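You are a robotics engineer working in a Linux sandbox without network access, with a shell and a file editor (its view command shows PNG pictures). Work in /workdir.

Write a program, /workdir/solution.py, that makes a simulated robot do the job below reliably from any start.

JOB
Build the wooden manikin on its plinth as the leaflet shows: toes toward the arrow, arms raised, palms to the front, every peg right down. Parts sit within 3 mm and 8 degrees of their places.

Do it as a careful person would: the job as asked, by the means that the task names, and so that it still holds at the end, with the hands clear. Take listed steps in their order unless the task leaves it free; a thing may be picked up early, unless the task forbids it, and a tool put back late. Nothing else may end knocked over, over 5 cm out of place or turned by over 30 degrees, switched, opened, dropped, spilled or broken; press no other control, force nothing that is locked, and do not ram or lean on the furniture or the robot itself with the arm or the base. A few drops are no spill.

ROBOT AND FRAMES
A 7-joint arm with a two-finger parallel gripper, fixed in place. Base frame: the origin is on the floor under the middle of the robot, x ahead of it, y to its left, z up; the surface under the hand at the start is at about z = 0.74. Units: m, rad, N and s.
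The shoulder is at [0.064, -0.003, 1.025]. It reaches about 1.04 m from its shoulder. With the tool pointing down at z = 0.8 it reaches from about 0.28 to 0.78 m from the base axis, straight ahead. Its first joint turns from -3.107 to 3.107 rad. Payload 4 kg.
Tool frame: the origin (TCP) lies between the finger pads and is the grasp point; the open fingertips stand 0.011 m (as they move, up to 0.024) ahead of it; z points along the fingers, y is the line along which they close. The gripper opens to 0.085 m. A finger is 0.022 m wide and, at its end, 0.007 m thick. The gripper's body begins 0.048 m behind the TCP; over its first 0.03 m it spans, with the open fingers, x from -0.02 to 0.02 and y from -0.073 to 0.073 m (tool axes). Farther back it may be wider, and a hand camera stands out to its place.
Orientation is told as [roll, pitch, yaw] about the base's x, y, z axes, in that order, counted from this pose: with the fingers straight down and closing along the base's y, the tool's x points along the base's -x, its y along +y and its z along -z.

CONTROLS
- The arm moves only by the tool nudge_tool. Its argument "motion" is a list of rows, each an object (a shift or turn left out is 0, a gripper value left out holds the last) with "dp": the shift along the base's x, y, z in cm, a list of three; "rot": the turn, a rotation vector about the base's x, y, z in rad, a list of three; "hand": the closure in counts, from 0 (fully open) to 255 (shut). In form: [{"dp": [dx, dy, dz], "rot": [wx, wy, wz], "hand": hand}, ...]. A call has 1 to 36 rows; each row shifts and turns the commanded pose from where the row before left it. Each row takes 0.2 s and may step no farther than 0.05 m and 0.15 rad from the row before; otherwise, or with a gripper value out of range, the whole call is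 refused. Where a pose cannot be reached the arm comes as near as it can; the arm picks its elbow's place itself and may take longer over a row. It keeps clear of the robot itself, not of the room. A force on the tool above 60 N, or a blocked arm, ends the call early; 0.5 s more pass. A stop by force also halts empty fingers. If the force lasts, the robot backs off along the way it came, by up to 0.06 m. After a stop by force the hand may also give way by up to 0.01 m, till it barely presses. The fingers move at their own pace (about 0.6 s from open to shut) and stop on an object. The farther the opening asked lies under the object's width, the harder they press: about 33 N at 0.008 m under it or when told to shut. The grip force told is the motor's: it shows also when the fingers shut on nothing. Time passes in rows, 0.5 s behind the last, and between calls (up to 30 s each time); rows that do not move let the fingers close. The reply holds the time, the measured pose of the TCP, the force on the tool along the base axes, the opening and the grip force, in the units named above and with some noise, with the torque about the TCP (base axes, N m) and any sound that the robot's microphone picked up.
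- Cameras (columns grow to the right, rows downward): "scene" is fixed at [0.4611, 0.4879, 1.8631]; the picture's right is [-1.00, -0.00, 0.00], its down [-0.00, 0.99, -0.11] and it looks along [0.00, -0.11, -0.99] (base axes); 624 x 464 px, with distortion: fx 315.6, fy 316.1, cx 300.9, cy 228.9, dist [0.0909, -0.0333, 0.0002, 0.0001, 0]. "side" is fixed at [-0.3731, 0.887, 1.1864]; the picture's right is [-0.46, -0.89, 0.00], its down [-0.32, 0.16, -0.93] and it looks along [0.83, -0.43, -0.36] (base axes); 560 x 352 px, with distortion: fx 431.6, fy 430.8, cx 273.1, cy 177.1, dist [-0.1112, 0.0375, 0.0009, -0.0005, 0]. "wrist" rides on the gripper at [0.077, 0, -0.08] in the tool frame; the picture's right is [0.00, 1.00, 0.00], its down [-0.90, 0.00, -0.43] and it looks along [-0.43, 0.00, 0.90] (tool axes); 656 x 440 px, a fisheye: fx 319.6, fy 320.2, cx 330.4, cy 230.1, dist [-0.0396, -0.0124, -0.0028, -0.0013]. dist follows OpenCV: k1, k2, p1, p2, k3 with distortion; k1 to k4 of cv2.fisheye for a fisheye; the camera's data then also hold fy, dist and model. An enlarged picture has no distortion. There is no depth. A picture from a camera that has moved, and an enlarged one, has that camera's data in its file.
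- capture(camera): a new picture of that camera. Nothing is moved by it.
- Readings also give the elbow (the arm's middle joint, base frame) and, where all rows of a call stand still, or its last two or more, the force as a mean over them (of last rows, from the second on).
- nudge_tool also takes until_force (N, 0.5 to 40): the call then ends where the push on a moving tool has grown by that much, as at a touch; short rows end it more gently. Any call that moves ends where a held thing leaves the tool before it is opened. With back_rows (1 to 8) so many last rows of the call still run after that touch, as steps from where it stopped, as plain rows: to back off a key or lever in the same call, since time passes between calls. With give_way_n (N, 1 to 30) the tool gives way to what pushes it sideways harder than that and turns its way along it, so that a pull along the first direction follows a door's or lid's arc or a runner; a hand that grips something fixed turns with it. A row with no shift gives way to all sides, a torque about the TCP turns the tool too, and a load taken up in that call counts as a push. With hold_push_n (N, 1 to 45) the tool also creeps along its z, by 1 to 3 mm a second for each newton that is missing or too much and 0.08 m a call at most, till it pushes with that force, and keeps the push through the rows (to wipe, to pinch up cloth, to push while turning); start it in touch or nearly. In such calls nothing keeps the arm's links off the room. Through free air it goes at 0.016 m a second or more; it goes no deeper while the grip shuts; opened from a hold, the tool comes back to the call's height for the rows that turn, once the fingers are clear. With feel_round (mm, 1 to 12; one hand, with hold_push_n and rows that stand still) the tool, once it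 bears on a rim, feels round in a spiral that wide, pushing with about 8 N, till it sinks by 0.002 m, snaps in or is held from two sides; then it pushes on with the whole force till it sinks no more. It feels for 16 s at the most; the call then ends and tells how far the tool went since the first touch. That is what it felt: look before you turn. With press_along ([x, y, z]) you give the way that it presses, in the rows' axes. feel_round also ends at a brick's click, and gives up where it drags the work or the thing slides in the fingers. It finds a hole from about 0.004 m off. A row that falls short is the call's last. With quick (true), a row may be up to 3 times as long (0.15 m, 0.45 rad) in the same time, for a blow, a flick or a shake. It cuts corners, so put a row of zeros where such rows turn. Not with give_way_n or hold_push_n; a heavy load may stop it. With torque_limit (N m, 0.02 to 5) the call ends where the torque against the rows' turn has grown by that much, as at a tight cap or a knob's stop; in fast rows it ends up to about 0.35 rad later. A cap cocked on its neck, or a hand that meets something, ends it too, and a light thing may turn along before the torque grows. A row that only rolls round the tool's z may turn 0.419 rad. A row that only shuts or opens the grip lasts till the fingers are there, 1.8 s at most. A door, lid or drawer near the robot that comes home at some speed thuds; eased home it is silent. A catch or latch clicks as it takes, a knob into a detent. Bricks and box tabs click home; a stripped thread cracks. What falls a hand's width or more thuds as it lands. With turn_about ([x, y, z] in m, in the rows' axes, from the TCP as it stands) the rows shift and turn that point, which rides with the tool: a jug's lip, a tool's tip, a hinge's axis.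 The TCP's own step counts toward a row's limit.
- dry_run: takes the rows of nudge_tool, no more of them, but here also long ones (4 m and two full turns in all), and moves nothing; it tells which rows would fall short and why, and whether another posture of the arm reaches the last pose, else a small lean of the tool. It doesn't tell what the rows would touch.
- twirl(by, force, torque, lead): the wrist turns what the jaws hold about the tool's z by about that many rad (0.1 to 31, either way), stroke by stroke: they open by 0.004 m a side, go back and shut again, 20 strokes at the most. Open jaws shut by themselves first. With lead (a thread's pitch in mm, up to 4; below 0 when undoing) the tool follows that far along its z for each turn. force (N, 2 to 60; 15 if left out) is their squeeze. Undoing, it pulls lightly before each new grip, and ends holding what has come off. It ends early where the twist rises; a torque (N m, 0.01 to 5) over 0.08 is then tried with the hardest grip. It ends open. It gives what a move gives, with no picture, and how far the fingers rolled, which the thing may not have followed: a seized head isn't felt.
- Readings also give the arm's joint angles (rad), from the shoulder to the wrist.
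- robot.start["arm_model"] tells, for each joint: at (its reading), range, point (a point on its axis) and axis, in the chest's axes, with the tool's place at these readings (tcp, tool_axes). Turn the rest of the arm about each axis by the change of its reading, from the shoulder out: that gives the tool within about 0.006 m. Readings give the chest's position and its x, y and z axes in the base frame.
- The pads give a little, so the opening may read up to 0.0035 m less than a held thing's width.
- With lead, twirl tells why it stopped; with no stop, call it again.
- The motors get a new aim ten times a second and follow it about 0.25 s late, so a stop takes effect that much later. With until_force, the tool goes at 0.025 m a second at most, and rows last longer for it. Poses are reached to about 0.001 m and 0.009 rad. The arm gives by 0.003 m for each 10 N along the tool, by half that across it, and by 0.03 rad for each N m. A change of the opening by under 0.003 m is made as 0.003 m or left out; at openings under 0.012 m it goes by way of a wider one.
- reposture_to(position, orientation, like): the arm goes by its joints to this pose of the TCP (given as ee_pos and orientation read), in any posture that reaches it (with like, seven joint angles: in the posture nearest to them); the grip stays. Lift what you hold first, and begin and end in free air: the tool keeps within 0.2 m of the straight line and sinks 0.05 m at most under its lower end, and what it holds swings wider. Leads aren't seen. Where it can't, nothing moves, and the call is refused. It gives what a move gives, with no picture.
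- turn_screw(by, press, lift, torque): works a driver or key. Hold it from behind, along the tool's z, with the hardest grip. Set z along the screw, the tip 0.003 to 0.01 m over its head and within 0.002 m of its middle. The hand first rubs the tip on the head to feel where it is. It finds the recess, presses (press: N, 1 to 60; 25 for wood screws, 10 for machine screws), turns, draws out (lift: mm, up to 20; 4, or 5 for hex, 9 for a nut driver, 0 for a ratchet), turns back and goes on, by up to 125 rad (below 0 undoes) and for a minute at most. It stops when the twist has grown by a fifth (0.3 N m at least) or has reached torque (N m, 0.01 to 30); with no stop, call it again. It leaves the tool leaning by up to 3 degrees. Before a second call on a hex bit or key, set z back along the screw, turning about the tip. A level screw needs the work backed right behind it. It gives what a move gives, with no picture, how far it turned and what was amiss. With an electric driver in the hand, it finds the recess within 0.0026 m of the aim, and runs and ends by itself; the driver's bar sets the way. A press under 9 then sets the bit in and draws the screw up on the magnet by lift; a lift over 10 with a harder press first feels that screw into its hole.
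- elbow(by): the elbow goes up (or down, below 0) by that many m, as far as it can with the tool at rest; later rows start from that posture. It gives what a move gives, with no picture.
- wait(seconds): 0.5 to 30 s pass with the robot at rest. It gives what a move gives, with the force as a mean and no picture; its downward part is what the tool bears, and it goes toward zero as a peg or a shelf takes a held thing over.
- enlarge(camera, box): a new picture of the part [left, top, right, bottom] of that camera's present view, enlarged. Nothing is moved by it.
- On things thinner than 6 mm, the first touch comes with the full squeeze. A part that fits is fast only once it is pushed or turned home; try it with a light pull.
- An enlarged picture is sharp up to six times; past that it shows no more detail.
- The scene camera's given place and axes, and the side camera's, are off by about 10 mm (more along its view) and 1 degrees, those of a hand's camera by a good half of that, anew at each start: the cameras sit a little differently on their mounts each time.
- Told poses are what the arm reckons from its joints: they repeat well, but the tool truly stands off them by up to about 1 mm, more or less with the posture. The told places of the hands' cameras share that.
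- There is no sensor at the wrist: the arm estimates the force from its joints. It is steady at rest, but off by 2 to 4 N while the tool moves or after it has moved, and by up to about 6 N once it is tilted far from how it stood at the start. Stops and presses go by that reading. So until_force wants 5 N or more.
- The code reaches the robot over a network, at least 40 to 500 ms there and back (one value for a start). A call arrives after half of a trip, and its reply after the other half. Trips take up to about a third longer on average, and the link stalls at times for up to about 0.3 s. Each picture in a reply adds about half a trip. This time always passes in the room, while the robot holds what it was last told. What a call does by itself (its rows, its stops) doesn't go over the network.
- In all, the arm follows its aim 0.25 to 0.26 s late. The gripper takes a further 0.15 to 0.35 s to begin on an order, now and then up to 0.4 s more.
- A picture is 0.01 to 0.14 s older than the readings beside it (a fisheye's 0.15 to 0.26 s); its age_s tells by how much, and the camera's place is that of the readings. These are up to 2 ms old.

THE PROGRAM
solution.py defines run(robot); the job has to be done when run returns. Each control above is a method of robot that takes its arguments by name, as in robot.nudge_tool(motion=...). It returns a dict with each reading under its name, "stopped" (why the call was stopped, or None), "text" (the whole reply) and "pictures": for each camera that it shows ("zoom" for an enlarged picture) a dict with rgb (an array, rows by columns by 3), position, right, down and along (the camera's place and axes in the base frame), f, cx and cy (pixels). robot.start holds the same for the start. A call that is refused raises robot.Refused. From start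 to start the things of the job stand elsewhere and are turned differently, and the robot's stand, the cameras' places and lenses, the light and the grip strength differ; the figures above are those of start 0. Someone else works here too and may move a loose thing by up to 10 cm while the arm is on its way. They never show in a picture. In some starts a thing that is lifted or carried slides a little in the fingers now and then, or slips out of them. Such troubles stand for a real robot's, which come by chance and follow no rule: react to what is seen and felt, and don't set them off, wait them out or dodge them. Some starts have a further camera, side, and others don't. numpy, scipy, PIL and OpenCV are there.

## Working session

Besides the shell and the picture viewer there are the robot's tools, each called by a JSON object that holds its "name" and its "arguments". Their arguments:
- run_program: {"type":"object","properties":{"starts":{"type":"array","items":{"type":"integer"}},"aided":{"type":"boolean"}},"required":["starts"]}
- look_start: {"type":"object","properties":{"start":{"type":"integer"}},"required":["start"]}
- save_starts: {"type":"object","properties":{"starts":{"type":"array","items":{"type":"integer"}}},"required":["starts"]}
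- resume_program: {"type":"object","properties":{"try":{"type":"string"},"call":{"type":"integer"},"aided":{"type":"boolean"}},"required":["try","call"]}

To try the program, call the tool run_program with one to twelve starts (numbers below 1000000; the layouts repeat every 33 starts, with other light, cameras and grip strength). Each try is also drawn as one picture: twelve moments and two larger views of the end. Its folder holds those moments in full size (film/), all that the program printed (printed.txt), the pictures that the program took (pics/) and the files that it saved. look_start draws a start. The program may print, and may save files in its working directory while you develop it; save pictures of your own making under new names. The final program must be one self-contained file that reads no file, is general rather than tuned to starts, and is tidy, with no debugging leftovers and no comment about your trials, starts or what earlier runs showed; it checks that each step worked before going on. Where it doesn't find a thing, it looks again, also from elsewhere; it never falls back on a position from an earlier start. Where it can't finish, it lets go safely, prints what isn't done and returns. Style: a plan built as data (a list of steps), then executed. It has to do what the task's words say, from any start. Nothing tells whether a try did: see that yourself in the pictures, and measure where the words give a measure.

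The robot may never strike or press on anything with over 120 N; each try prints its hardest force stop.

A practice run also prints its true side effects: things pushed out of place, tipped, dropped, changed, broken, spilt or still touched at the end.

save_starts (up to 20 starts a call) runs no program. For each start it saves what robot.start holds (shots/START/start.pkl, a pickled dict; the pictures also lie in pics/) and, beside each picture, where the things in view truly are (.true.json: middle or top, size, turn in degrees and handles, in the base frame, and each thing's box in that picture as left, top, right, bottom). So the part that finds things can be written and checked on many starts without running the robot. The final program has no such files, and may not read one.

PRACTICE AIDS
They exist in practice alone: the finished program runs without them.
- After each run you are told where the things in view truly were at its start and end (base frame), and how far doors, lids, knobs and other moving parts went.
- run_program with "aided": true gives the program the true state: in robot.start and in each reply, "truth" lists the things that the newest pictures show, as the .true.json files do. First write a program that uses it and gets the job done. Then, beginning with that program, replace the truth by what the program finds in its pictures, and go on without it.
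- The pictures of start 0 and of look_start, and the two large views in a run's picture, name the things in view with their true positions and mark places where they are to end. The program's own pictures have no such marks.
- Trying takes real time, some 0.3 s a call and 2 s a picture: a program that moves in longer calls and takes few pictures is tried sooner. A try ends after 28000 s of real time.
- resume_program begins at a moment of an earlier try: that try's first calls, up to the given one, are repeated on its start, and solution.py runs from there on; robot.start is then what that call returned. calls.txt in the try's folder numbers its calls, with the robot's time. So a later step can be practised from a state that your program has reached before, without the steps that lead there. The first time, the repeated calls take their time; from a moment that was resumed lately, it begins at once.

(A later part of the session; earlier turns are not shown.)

View /workdir/tmp/a.png

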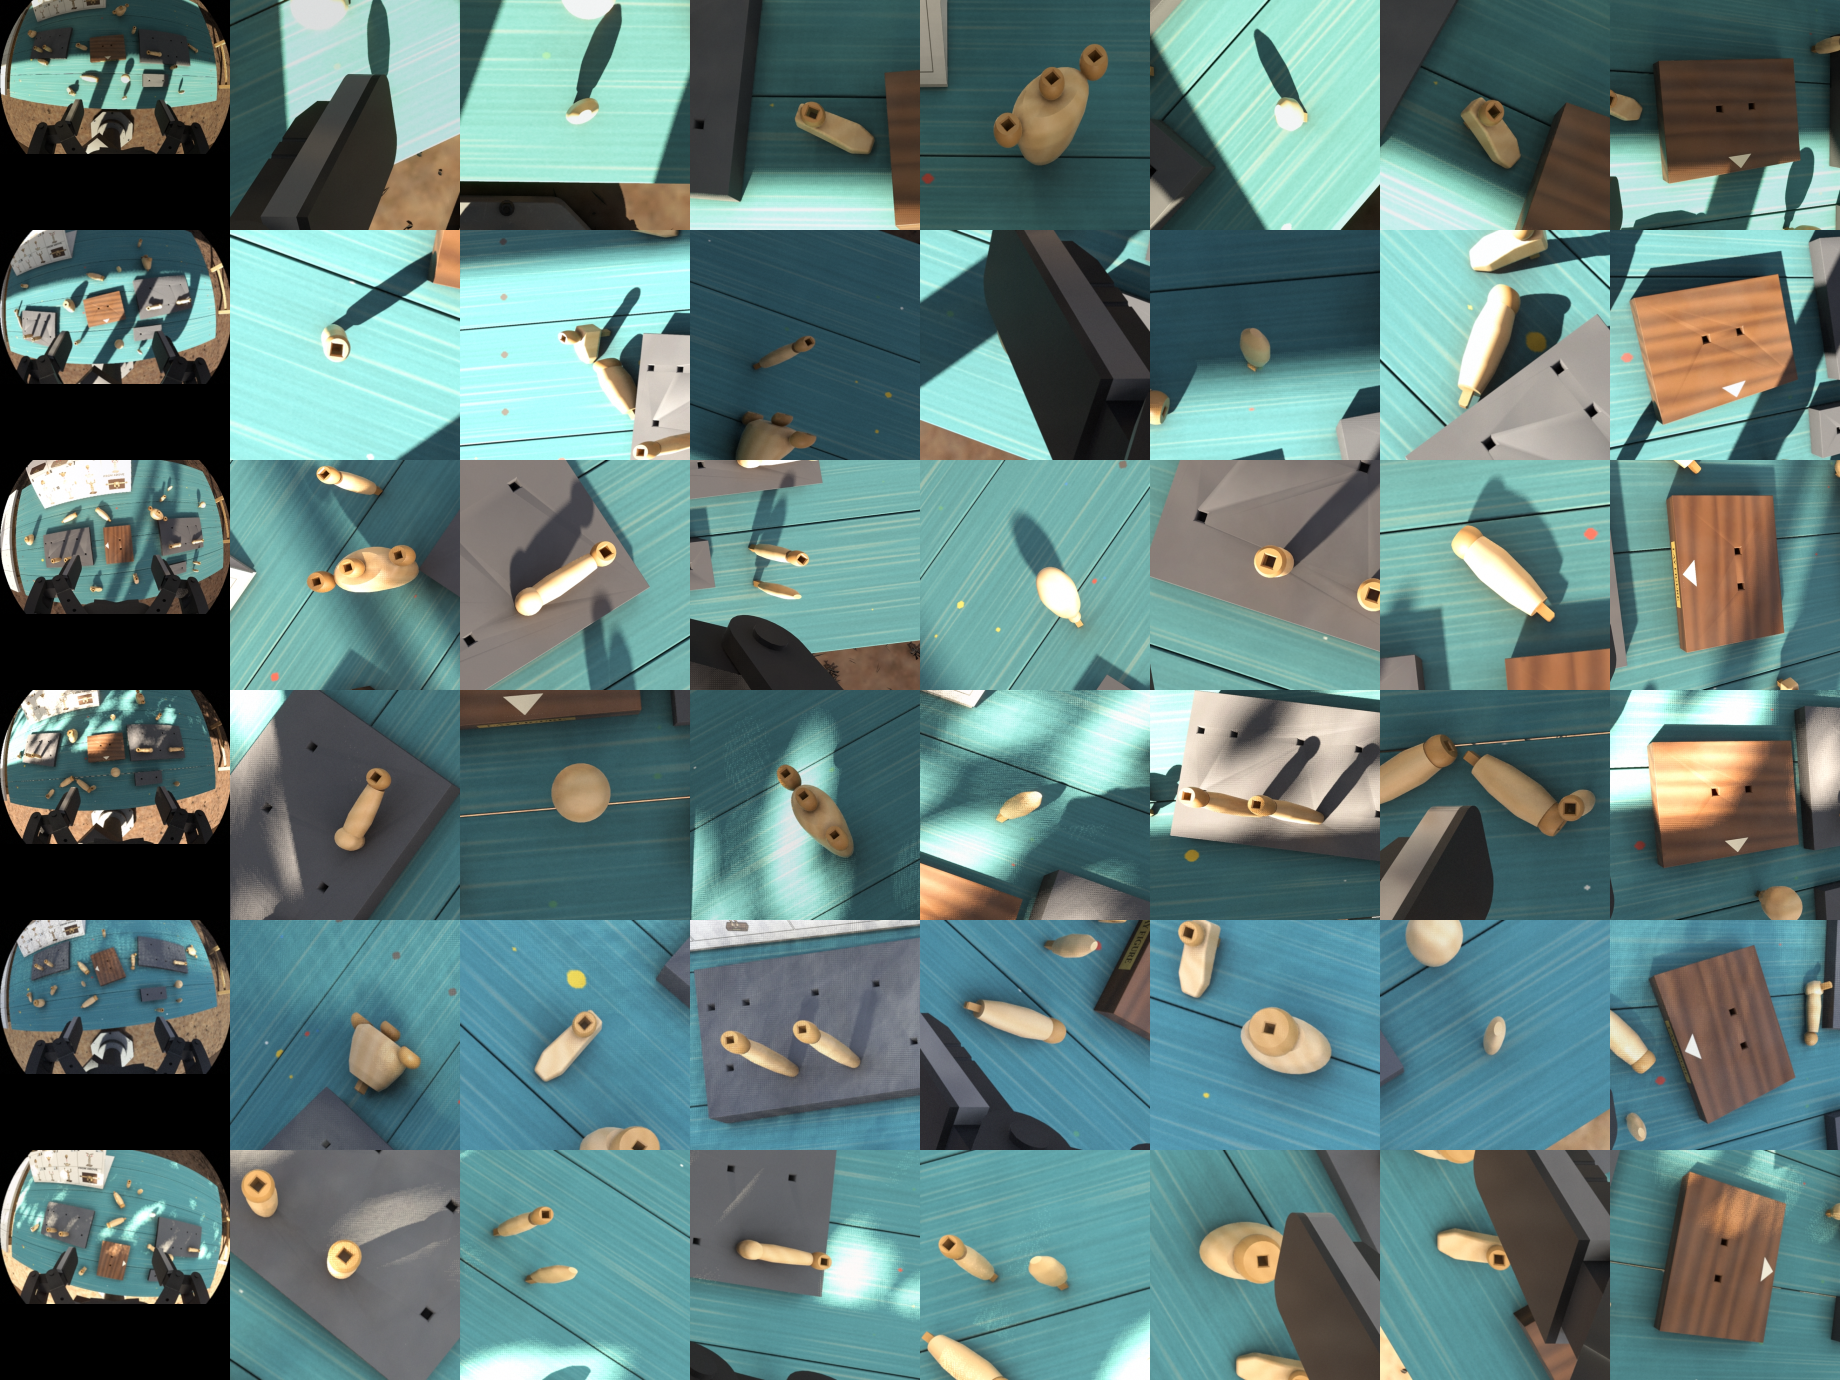

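```bash
cd /workdir; ls; ls dev dev/src runs; cat dev/src/00_head.py dev/src/10_models.py
```

```text
dev
pics
runs
shots
solution.py
start0
tmp
dev:
P.json
Pout.json
__pycache__
base.py
collect.py
data.py
fitshape.py
mont.py
shp.py
src

dev/src:
00_head.py
10_models.py
30_arm.py

runs:
004_start3
005_start3
006_start3
007_start3
008_start14
008_start17
008_start6
009_start0
009_start1
009_start14
009_start27
009_start4
009_start9
"""Builds the wooden manikin on its plinth, in the leaflet's order.

The hand camera is calibrated on the plinth, and every part is found by fitting its outline to
enlarged pictures. Each step of PLAN takes one part, measures it in the fingers, pushes its peg
home and looks whether it sits. Lengths are in metres, except in the part drawings (millimetres).
Poses are 4 x 4 matrices in the base frame.
"""
import itertools
from dataclasses import dataclass, field

import cv2
import numpy as np
from scipy import ndimage
from scipy.spatial import ConvexHull, cKDTree
from scipy.spatial.transform import Rotation

MM = 0.001
DEG = np.pi / 180
X, Y, Z = np.eye(3)


class Trouble(Exception):
    """A step did not work, and may be tried again."""


# ---------------------------------------------------------------- geometry

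def unit(v):
    v = np.asarray(v, float)
    return v / np.linalg.norm(v, axis=-1, keepdims=True)


def turn(vector):
    return cv2.Rodrigues(np.asarray(vector, float))[0]


def turn_vector(R):
    return Rotation.from_matrix(R).as_rotvec()


def pose(R=np.eye(3), p=(0, 0, 0)):
    T = np.eye(4)
    T[:3, :3], T[:3, 3] = R, p
    return T


def flat_pose(x, y, z, yaw=0.0):
    return pose(turn(Z * yaw), (x, y, z))


def inverse(T):
    return pose(T[:3, :3].T, -T[:3, :3].T @ T[:3, 3])


def apply(T, points):
    return np.asarray(points) @ T[:3, :3].T + T[:3, 3]


def shifted(T, shift):
    return pose(T[:3, :3], T[:3, 3] + shift)


def difference(A, B):
    """The turn vector and the shift that lead from pose B to pose A."""
    return turn_vector(A[:3, :3] @ B[:3, :3].T), A[:3, 3] - B[:3, 3]


def tipped_up(direction):
    """The shortest turn that takes a direction to the vertical."""
    direction = unit(direction)
    axis = np.cross(direction, Z)
    sine = np.linalg.norm(axis)
    return turn((axis / sine if sine > 1e-9 else X) * np.arctan2(sine, direction[2]))


def heading(v):
    return float(np.arctan2(v[1], v[0]))


def wrapped(angle, period=2 * np.pi):
    return (angle + period / 2) % period - period / 2


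def thinned(points, cell):
    return points[np.unique(np.round(points / cell), axis=0, return_index=True)[1]]


def box_corners(low, high):
    return np.array(list(itertools.product(*zip(low, high))), float)


def skin(corners, cell):
    """Points all over the convex hull of some corners."""
    points = [corners]
    for a, b, c in corners[ConvexHull(corners).simplices]:
        n = int(max(np.linalg.norm([b - a, c - a, c - b], axis=1)) / cell * 1.5) + 1
        i, j = np.triu_indices(n + 1)
        points.append(a + np.outer(i, b - a) / n + np.outer(j - i, c - a) / n)
    return thinned(np.vstack(points), cell)


# ---------------------------------------------------------------- the parts
# A part's origin is the root of its peg, z runs up the figure and the figure faces -y.

TABLE = 0.74
TRAY_HEIGHT = 17 * MM
PLINTH_HEIGHT = 20 * MM
PEG = 10.5 * MM
MOUTH, BORE, CHAMFER = 3.75 * MM, 2.95 * MM, 0.8 * MM


def turned(rings, squash=1.0):
    """A turned piece from (height, radius) pairs; squash flattens it from front to back."""
    a = np.arange(32) * np.pi / 16
    return np.vstack([np.c_[r * np.cos(a), r * squash * np.sin(a), np.full(32, z)] for z, r in rings])


def ball(x, z, radius, top):
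    a = np.linspace(-1.5, np.arcsin((top - z) / radius), 13)
    return turned(zip(z + radius * np.sin(a), radius * np.cos(a))) + X * x


def peg(x=0):
    return np.vstack([box_corners((x - 3, -3, -10.1), (x + 3, 3, 0)),
                      box_corners((x - 2.6, -2.6, -10.5), (x + 2.6, 2.6, -10.1))])


def shoe(sections, bevel=1.8):
    """A bevelled block from (y, half width at the sole, half width at the top, height) sections."""
    points = []
    for i, (y, sole, top, height) in enumerate(sections):
        inward = -1 if i == 0 else 1 if i == len(sections) - 1 else 0
        for width, z, up in ((sole, 0, 1), (top, height, -1)):
            for a, b, c in bevel * np.array([(0, 1, 1), (1, 1, 0), (1, 0, 1), (.3, 1, .3), (.42, .42, .42)]):
                points += [(side * (width - a), y + inward * b, z + up * c) for side in (-1, 1)]
    return np.array(points)


@dataclass(eq=False)
class Kind:
    name: str
    pieces: list      # convex pieces
    sockets: list     # the middle of each socket's mouth
    ways: int         # in how many turns about z it looks the same
    rests: list       # directions that point up when it lies or stands on a flat top
    grips: list       # (point, closing line, cost)

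    def __post_init__(self):
        self.pieces = [np.asarray(piece, float) * MM for piece in self.pieces]
        self.sockets = [np.array(socket, float) * MM for socket in self.sockets]
        self.grips = [(np.array(point) * MM, unit(line), cost) for point, line, cost in self.grips]
        self.corners = np.vstack(self.pieces)
        self.middle = (self.corners.min(0) + self.corners.max(0)) / 2
        self.skin = np.vstack([skin(piece, 2.5 * MM) for piece in self.pieces])
        self.rough = [piece[ConvexHull(piece).vertices] if len(piece) < 100 else
                      piece.reshape(-1, 32, 3)[:, ::2].reshape(-1, 3) for piece in self.pieces]


def all_round(heights):
    """Grips across a round part at some (height, cost) pairs, closing from any side."""
    return [((0, 0, z), (np.cos(a), np.sin(a), 0), cost)
            for z, cost in heights for a in np.arange(12) * np.pi / 12]


PLINTH = Kind('plinth', [box_corners((-70, -52.5, -20), (70, 52.5, 0))],
              [(-17, 7.5, 0), (17, 7.5, 0)], 1, [Z], [])
ARROW = np.array([(-12, -38, 0), (12, -38, 0), (0, -50, 0)]) * MM
FOOT = Kind('foot',
            [shoe([(11, 7, 6.7, 14.3), (-8.1, 8.2, 7.8, 14.4), (-28.1, 10.2, 9.7, 8.7), (-40.2, 6.5, 6.2, 5.8)]),
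             ball(0, 21.2, 8, 26), peg()],
            [(0, 0, 26)], 1, [Z, (0, .28, .96), X, -X, (0, -.3, -1)], [])
SHIN = Kind('shin', [turned([(0, 6.25), (16, 8.45), (37.8, 9.05), (53, 7.2)]), ball(0, 58.7, 9.05, 64), peg()],
            [(0, 0, 64)], 4, [Z, (1, 0, .03), -Z], [])
THIGH = Kind('thigh', [turned([(0, 7.85), (16.4, 11.05), (39.1, 12.2), (54.5, 9.8)]), ball(0, 59.7, 10.5, 66), peg()],
             [(0, 0, 66)], 4, [Z, (1, 0, .05), -Z], [])
HIPS = Kind('hips',
            [turned([(0, 26.1), (6.4, 29.4), (19.7, 27.5), (23.8, 26.1), (36.5, 19.1)], .62),
             ball(0, 39, 15, 48), peg(-17), peg(17)],
            [(0, 0, 48)], 2, [Z, (0, 1, -.09), -Z], [])
CHEST = Kind('chest',
             [turned([(0, 16), (8, 21), (27.4, 27.3), (36.5, 28.3), (41.4, 27), (46.6, 20.1)], .64),
              ball(0, 53.3, 8, 58), ball(-35, 43.6, 9, 49), ball(35, 43.6, 9, 49), peg()],
             [(0, 0, 58), (-35, 0, 49), (35, 0, 49)], 2, [Z, (0, 1, .21), (.8, 0, .6)], [])
HEAD = Kind('head',
            [turned([(5.6, 5.9), (14.3, 12.2), (17.4, 13.8), (29.7, 16.5), (34.1, 16.7), (42.2, 13.9),
                     (45.4, 12.05), (48.1, 8.75), (50.6, 2.5)]), turned([(0, 6.2), (6.6, 6.2)]), peg()],
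            [], 4, [Z, (1, 0, .25)], [])
UPPER_ARM = Kind('upper arm',
                 [turned([(0, 7.25), (13, 8.2), (29.2, 7.15), (41.2, 5.85)]) @ turn(Y * 75.5 * DEG).T + (5.55, 0, 9.55),
                  turned([(0, 6.8), (5.9, 9.1), (9.5, 9), (14.4, 7.75), (17.9, 3.35), (18.3, .5)]),
                  ball(52, 23.7, 8, 28.5), peg()],
                 [(52, 0, 28.5)], 1, [Z, (-.45, 0, .89), Y, -Y, (.15, .58, -.8), (.15, -.58, -.8)], [])
FOREARM = Kind('forearm', [turned([(0, 6.45), (10.6, 7.7), (24.6, 7.55), (34.5, 6.1)]), ball(0, 41.5, 7.5, 46), peg()],
               [(0, 0, 46)], 4, [Z, X, -Z], [])
HAND = Kind('hand', [turned([(0, 7.5), (12.1, 10.8), (24.6, 10.05), (28.2, 9.1), (36, 4.05)], .55), peg()],
            [], 2, [Z, (0, 1, -.03)], [])
```

```bash
cd /workdir; cat dev/src/30_arm.py; cat dev/collect.py; cat dev/data.py; cat dev/mont.py
```

```text
# ---------------------------------------------------------------- the arm

DOWN = np.diag([-1.0, 1.0, -1.0])
FULL_OPENING = 0.085


def about(axis, angles):
    return Rotation.from_rotvec(np.outer(angles, axis)).as_matrix()


class Linkage:
    """The arm with its elbow straight above the line from shoulder to wrist, for planning."""

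    FLIP = np.diag([-1.0, -1.0, 1.0])
    LOW = np.array([-2.6, -0.6, 0.3, -2.1, 0.3, -2.88])
    HIGH = np.array([2.6, 1.6, 2.42, 2.1, 1.97, 2.88])

    def __init__(self, start):
        model = start['arm_model']
        joints = np.array(model['point'])
        self.shoulder = np.array(start['chest position']) + (joints[0, 0], joints[0, 1], joints[1, 2])
        self.upper, self.fore = np.linalg.norm(joints[[3, 5]] - joints[[1, 3]], axis=1)
        self.hand = np.linalg.norm(model['tcp'] - joints[5])

    def solve(self, poses):
        """Six joint angles for each tool pose, and by how much they keep off their limits."""
        T = np.reshape(poses, (-1, 4, 4))
        d = T[:, :3, 3] - self.hand * T[:, :3, 2] - self.shoulder
        reach, a, b = np.linalg.norm(d, axis=1), self.upper, self.fore
        swing = np.arctan2(d[:, 1], d[:, 0])
        bend = np.arccos(np.clip((reach ** 2 - a * a - b * b) / (2 * a * b), -1, 1))
        lean = np.arccos(d[:, 2] / reach) - np.arctan2(b * np.sin(bend), a + b * np.cos(bend))
        M = (about(Z, swing) @ about(Y, lean + bend)).transpose(0, 2, 1) @ T[:, :3, :3] @ self.FLIP
        q = np.c_[swing, lean, bend, -np.arctan2(M[:, 1, 2], M[:, 0, 2]),
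                  np.arccos(np.clip(M[:, 2, 2], -1, 1)), -np.arctan2(M[:, 2, 1], -M[:, 2, 0])]
        return q, np.minimum(q - self.LOW, self.HIGH - q).min(1)

    def place(self, angles):
        """Tool poses, elbows and wrists for rows of joint angles."""
        q = np.atleast_2d(angles)
        upper = about(Z, q[:, 0]) @ about(Y, q[:, 1])
        fore = upper @ about(Y, q[:, 2])
        T = np.tile(np.eye(4), (len(q), 1, 1))
        T[:, :3, :3] = fore @ about(Z, -q[:, 3]) @ about(Y, q[:, 4]) @ about(Z, -q[:, 5]) @ self.FLIP
        elbow = self.shoulder + self.upper * upper[:, :, 2]
        wrist = elbow + self.fore * fore[:, :, 2]
        T[:, :3, 3] = wrist + self.hand * T[:, :3, 2]
        return T, elbow, wrist


def line_between(A, B, step, turn_step=0.1):
    """Poses on the straight way from A to B, without A."""
    spin, shift = difference(B, A)
    n = int(max(np.linalg.norm(shift) / step, np.linalg.norm(spin) / turn_step)) + 1
    return [pose(turn(spin * k / n) @ A[:3, :3], A[:3, 3] + shift * k / n) for k in range(1, n + 1)]


class Arm:
    def __init__(self, robot):
        self.robot = robot
        self.linkage = Linkage(robot.start)
        self.note(robot.start)

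    def note(self, reply):
        self.reply = reply
        self.tool = pose(Rotation.from_euler('xyz', reply['orientation']).as_matrix() @ DOWN, reply['ee_pos'])
        self.opening = reply['opening']
        self.force = np.array(reply['wrist_force'])
        return reply

    def angles(self):
        """The present posture in the linkage's terms."""
        q = self.linkage.solve(self.tool)[0][0]
        roll = self.reply['joint angles'][6]
        q[5] = roll + wrapped(q[5] - roll)
        return q

    def follow(self, poses, **options):
        """Moves through poses that lie a row apart; tells why it stopped, if it did."""
        rows = []
        for before, after in zip([self.tool, *poses], poses):
            spin, shift = difference(after, before)
            rows.append({'dp': (shift * 100).tolist(), 'rot': spin.tolist()})
        for i in range(0, len(rows), 36):
            if self.note(self.robot.nudge_tool(motion=rows[i:i + 36], **options))['stopped']:
                return self.reply['stopped']
        return None

    def straight(self, goal, step=0.03, **options):
        return self.follow(line_between(self.tool, goal, step), **options)

    def settle(self, goal, within=0.2 * MM, tries=4):
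        """Trims the pose until the readings agree with the goal."""
        for _ in range(tries):
            spin, shift = difference(goal, self.tool)
            if np.linalg.norm(shift) < within and np.linalg.norm(spin) < 0.004:
                break
            self.straight(goal, 0.01)

    def open_to(self, width):
        counts = int(round(255 * np.clip(1 - width / FULL_OPENING, 0, 1)))
        self.note(self.robot.nudge_tool(motion=[{'hand': counts}]))

    def rest(self, seconds=0.5):
        self.note(self.robot.wait(seconds=seconds))


import pickle, json
def run(robot):
    import sys; sys.path.insert(0,'/workdir/dev')
    from base import project, wristcam
    A=Arm(robot); K=A.linkage; T=robot.start['truth']; LOG=[]
    w=robot.start['pictures']['wrist']
    mount=inverse(A.tool)@pose(np.c_[w['right'],w['down'],w['along']],w['position'])
    mount[:3,:3]=Rotation.from_matrix(mount[:3,:3]).as_matrix()
    def jmove(G):
        q0=A.angles(); q1,m=K.solve(G)
        if m[0]<0: return False
        P=K.place(np.linspace(q0,q1[0],400))[0]; out=[]; last=A.tool
        for i,p in enumerate(P):
            s,d=difference(p,last)
            if np.linalg.norm(s)>.12 or np.linalg.norm(d)>.04 or i==399: out.append(p); last=p
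        st=A.follow(out); s,d=difference(G,A.tool)
        print('t%.0f'%A.reply['t'],st,np.round(s*1e3),np.round(d*1e3,1),A.reply['joint angles'],np.round(q1[0],2))
        return True
    def cam(eye,target,up):
        a=unit(np.array(target)-eye); r=unit(np.cross(a,up)); return pose(np.c_[r,np.cross(a,r),a],eye)@inverse(mount)
    def zoom(P,size,tag):
        c=wristcam(robot.start,A.tool[:3,3],A.tool[:3,:3]); u=project(c,P)[0]; h=size/2/np.linalg.norm(P-c['position'])*c['f']
        box=[int(max(0,u[0]-h)),int(max(0,u[1]-h)),int(min(656,u[0]+h)),int(min(440,u[1]+h))]
        try: LOG.append((tag,P,robot.enlarge(camera='wrist',box=box)['pictures']['zoom']))
        except robot.Refused as e: print('refused',e)
    A.straight(shifted(A.tool,Z*max(0,1.07-A.tool[2,3])))
    P=np.array([t['centre'] for t in T]); a0=heading(P[0])
    azs=a0+np.array([-50,-25,0,25,50])*DEG
    eyes=[np.array([.06+.45*np.cos(a),.45*np.sin(a),1.17]) for a in azs]
    D=np.linalg.norm(P[:,None]-np.array(eyes),axis=2); best=np.argsort(D,1)[:,:3]
    for k,(a,e) in enumerate(zip(azs,eyes)):
        o=np.array([np.cos(a),np.sin(a),0])
        if not jmove(cam(e,e-Z+o*.05,o)): print('noik'); continue
        A.rest()
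        LOG.append(('survey',None,robot.capture(camera='wrist')['pictures']['wrist']))
        for i in range(1,len(P)):
            if k in best[i]: zoom(P[i],.13,'part')
    o=np.array([np.cos(a0),np.sin(a0),0]); s=np.cross(Z,o)
    for off,up in ((s*.16,s),(o*0,-s+o*.3),(-s*.16,-s),(-s*.14,o),(-o*.1,o),(s*.14,o),(o*0,s-o*.3)):
        if jmove(cam(P[0]+off+Z*.29,P[0],up)): A.rest(); zoom(P[0],.2,'plinth')
        else: print('noik')
    for l in LOG: l[2]['rgb']=cv2.imencode('.png',l[2]['rgb'])[1]
    pickle.dump((T,LOG),open('log.pkl','wb'))
import pickle,cv2,numpy as np,glob
def load(s,run='009'):
    T,L=pickle.load(open(glob.glob(f'/workdir/runs/{run}*_start{s}/log.pkl')[0],'rb'))
    for l in L: l[2]['rgb']=cv2.imdecode(l[2]['rgb'],1)
    return T,L
import sys,cv2,numpy as np,glob
def mont(files,out,cols=4,size=480,rot=False,label=True):
    ims=[]
    for f in files:
        im=cv2.imread(f) if isinstance(f,str) else f
        if rot: im=im[::-1,::-1]
        s=size/max(im.shape[:2]); im=cv2.resize(im,None,fx=s,fy=s,interpolation=cv2.INTER_AREA)
        c=np.zeros((size,size,3),np.uint8); c[:im.shape[0],:im.shape[1]]=im[:size,:size]
        if label and isinstance(f,str): cv2.putText(c,f.split('/')[-1][:-4],(3,14),0,.5,(0,0,255),1)
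        ims.append(c)
    while len(ims)%cols: ims.append(np.zeros_like(ims[0]))
    cv2.imwrite(out,np.vstack([np.hstack(ims[i:i+cols]) for i in range(0,len(ims),cols)]))
if __name__=='__main__':
    mont(sys.argv[4:],sys.argv[1],int(sys.argv[2]),abs(int(sys.argv[3])),int(sys.argv[3])<0)
```

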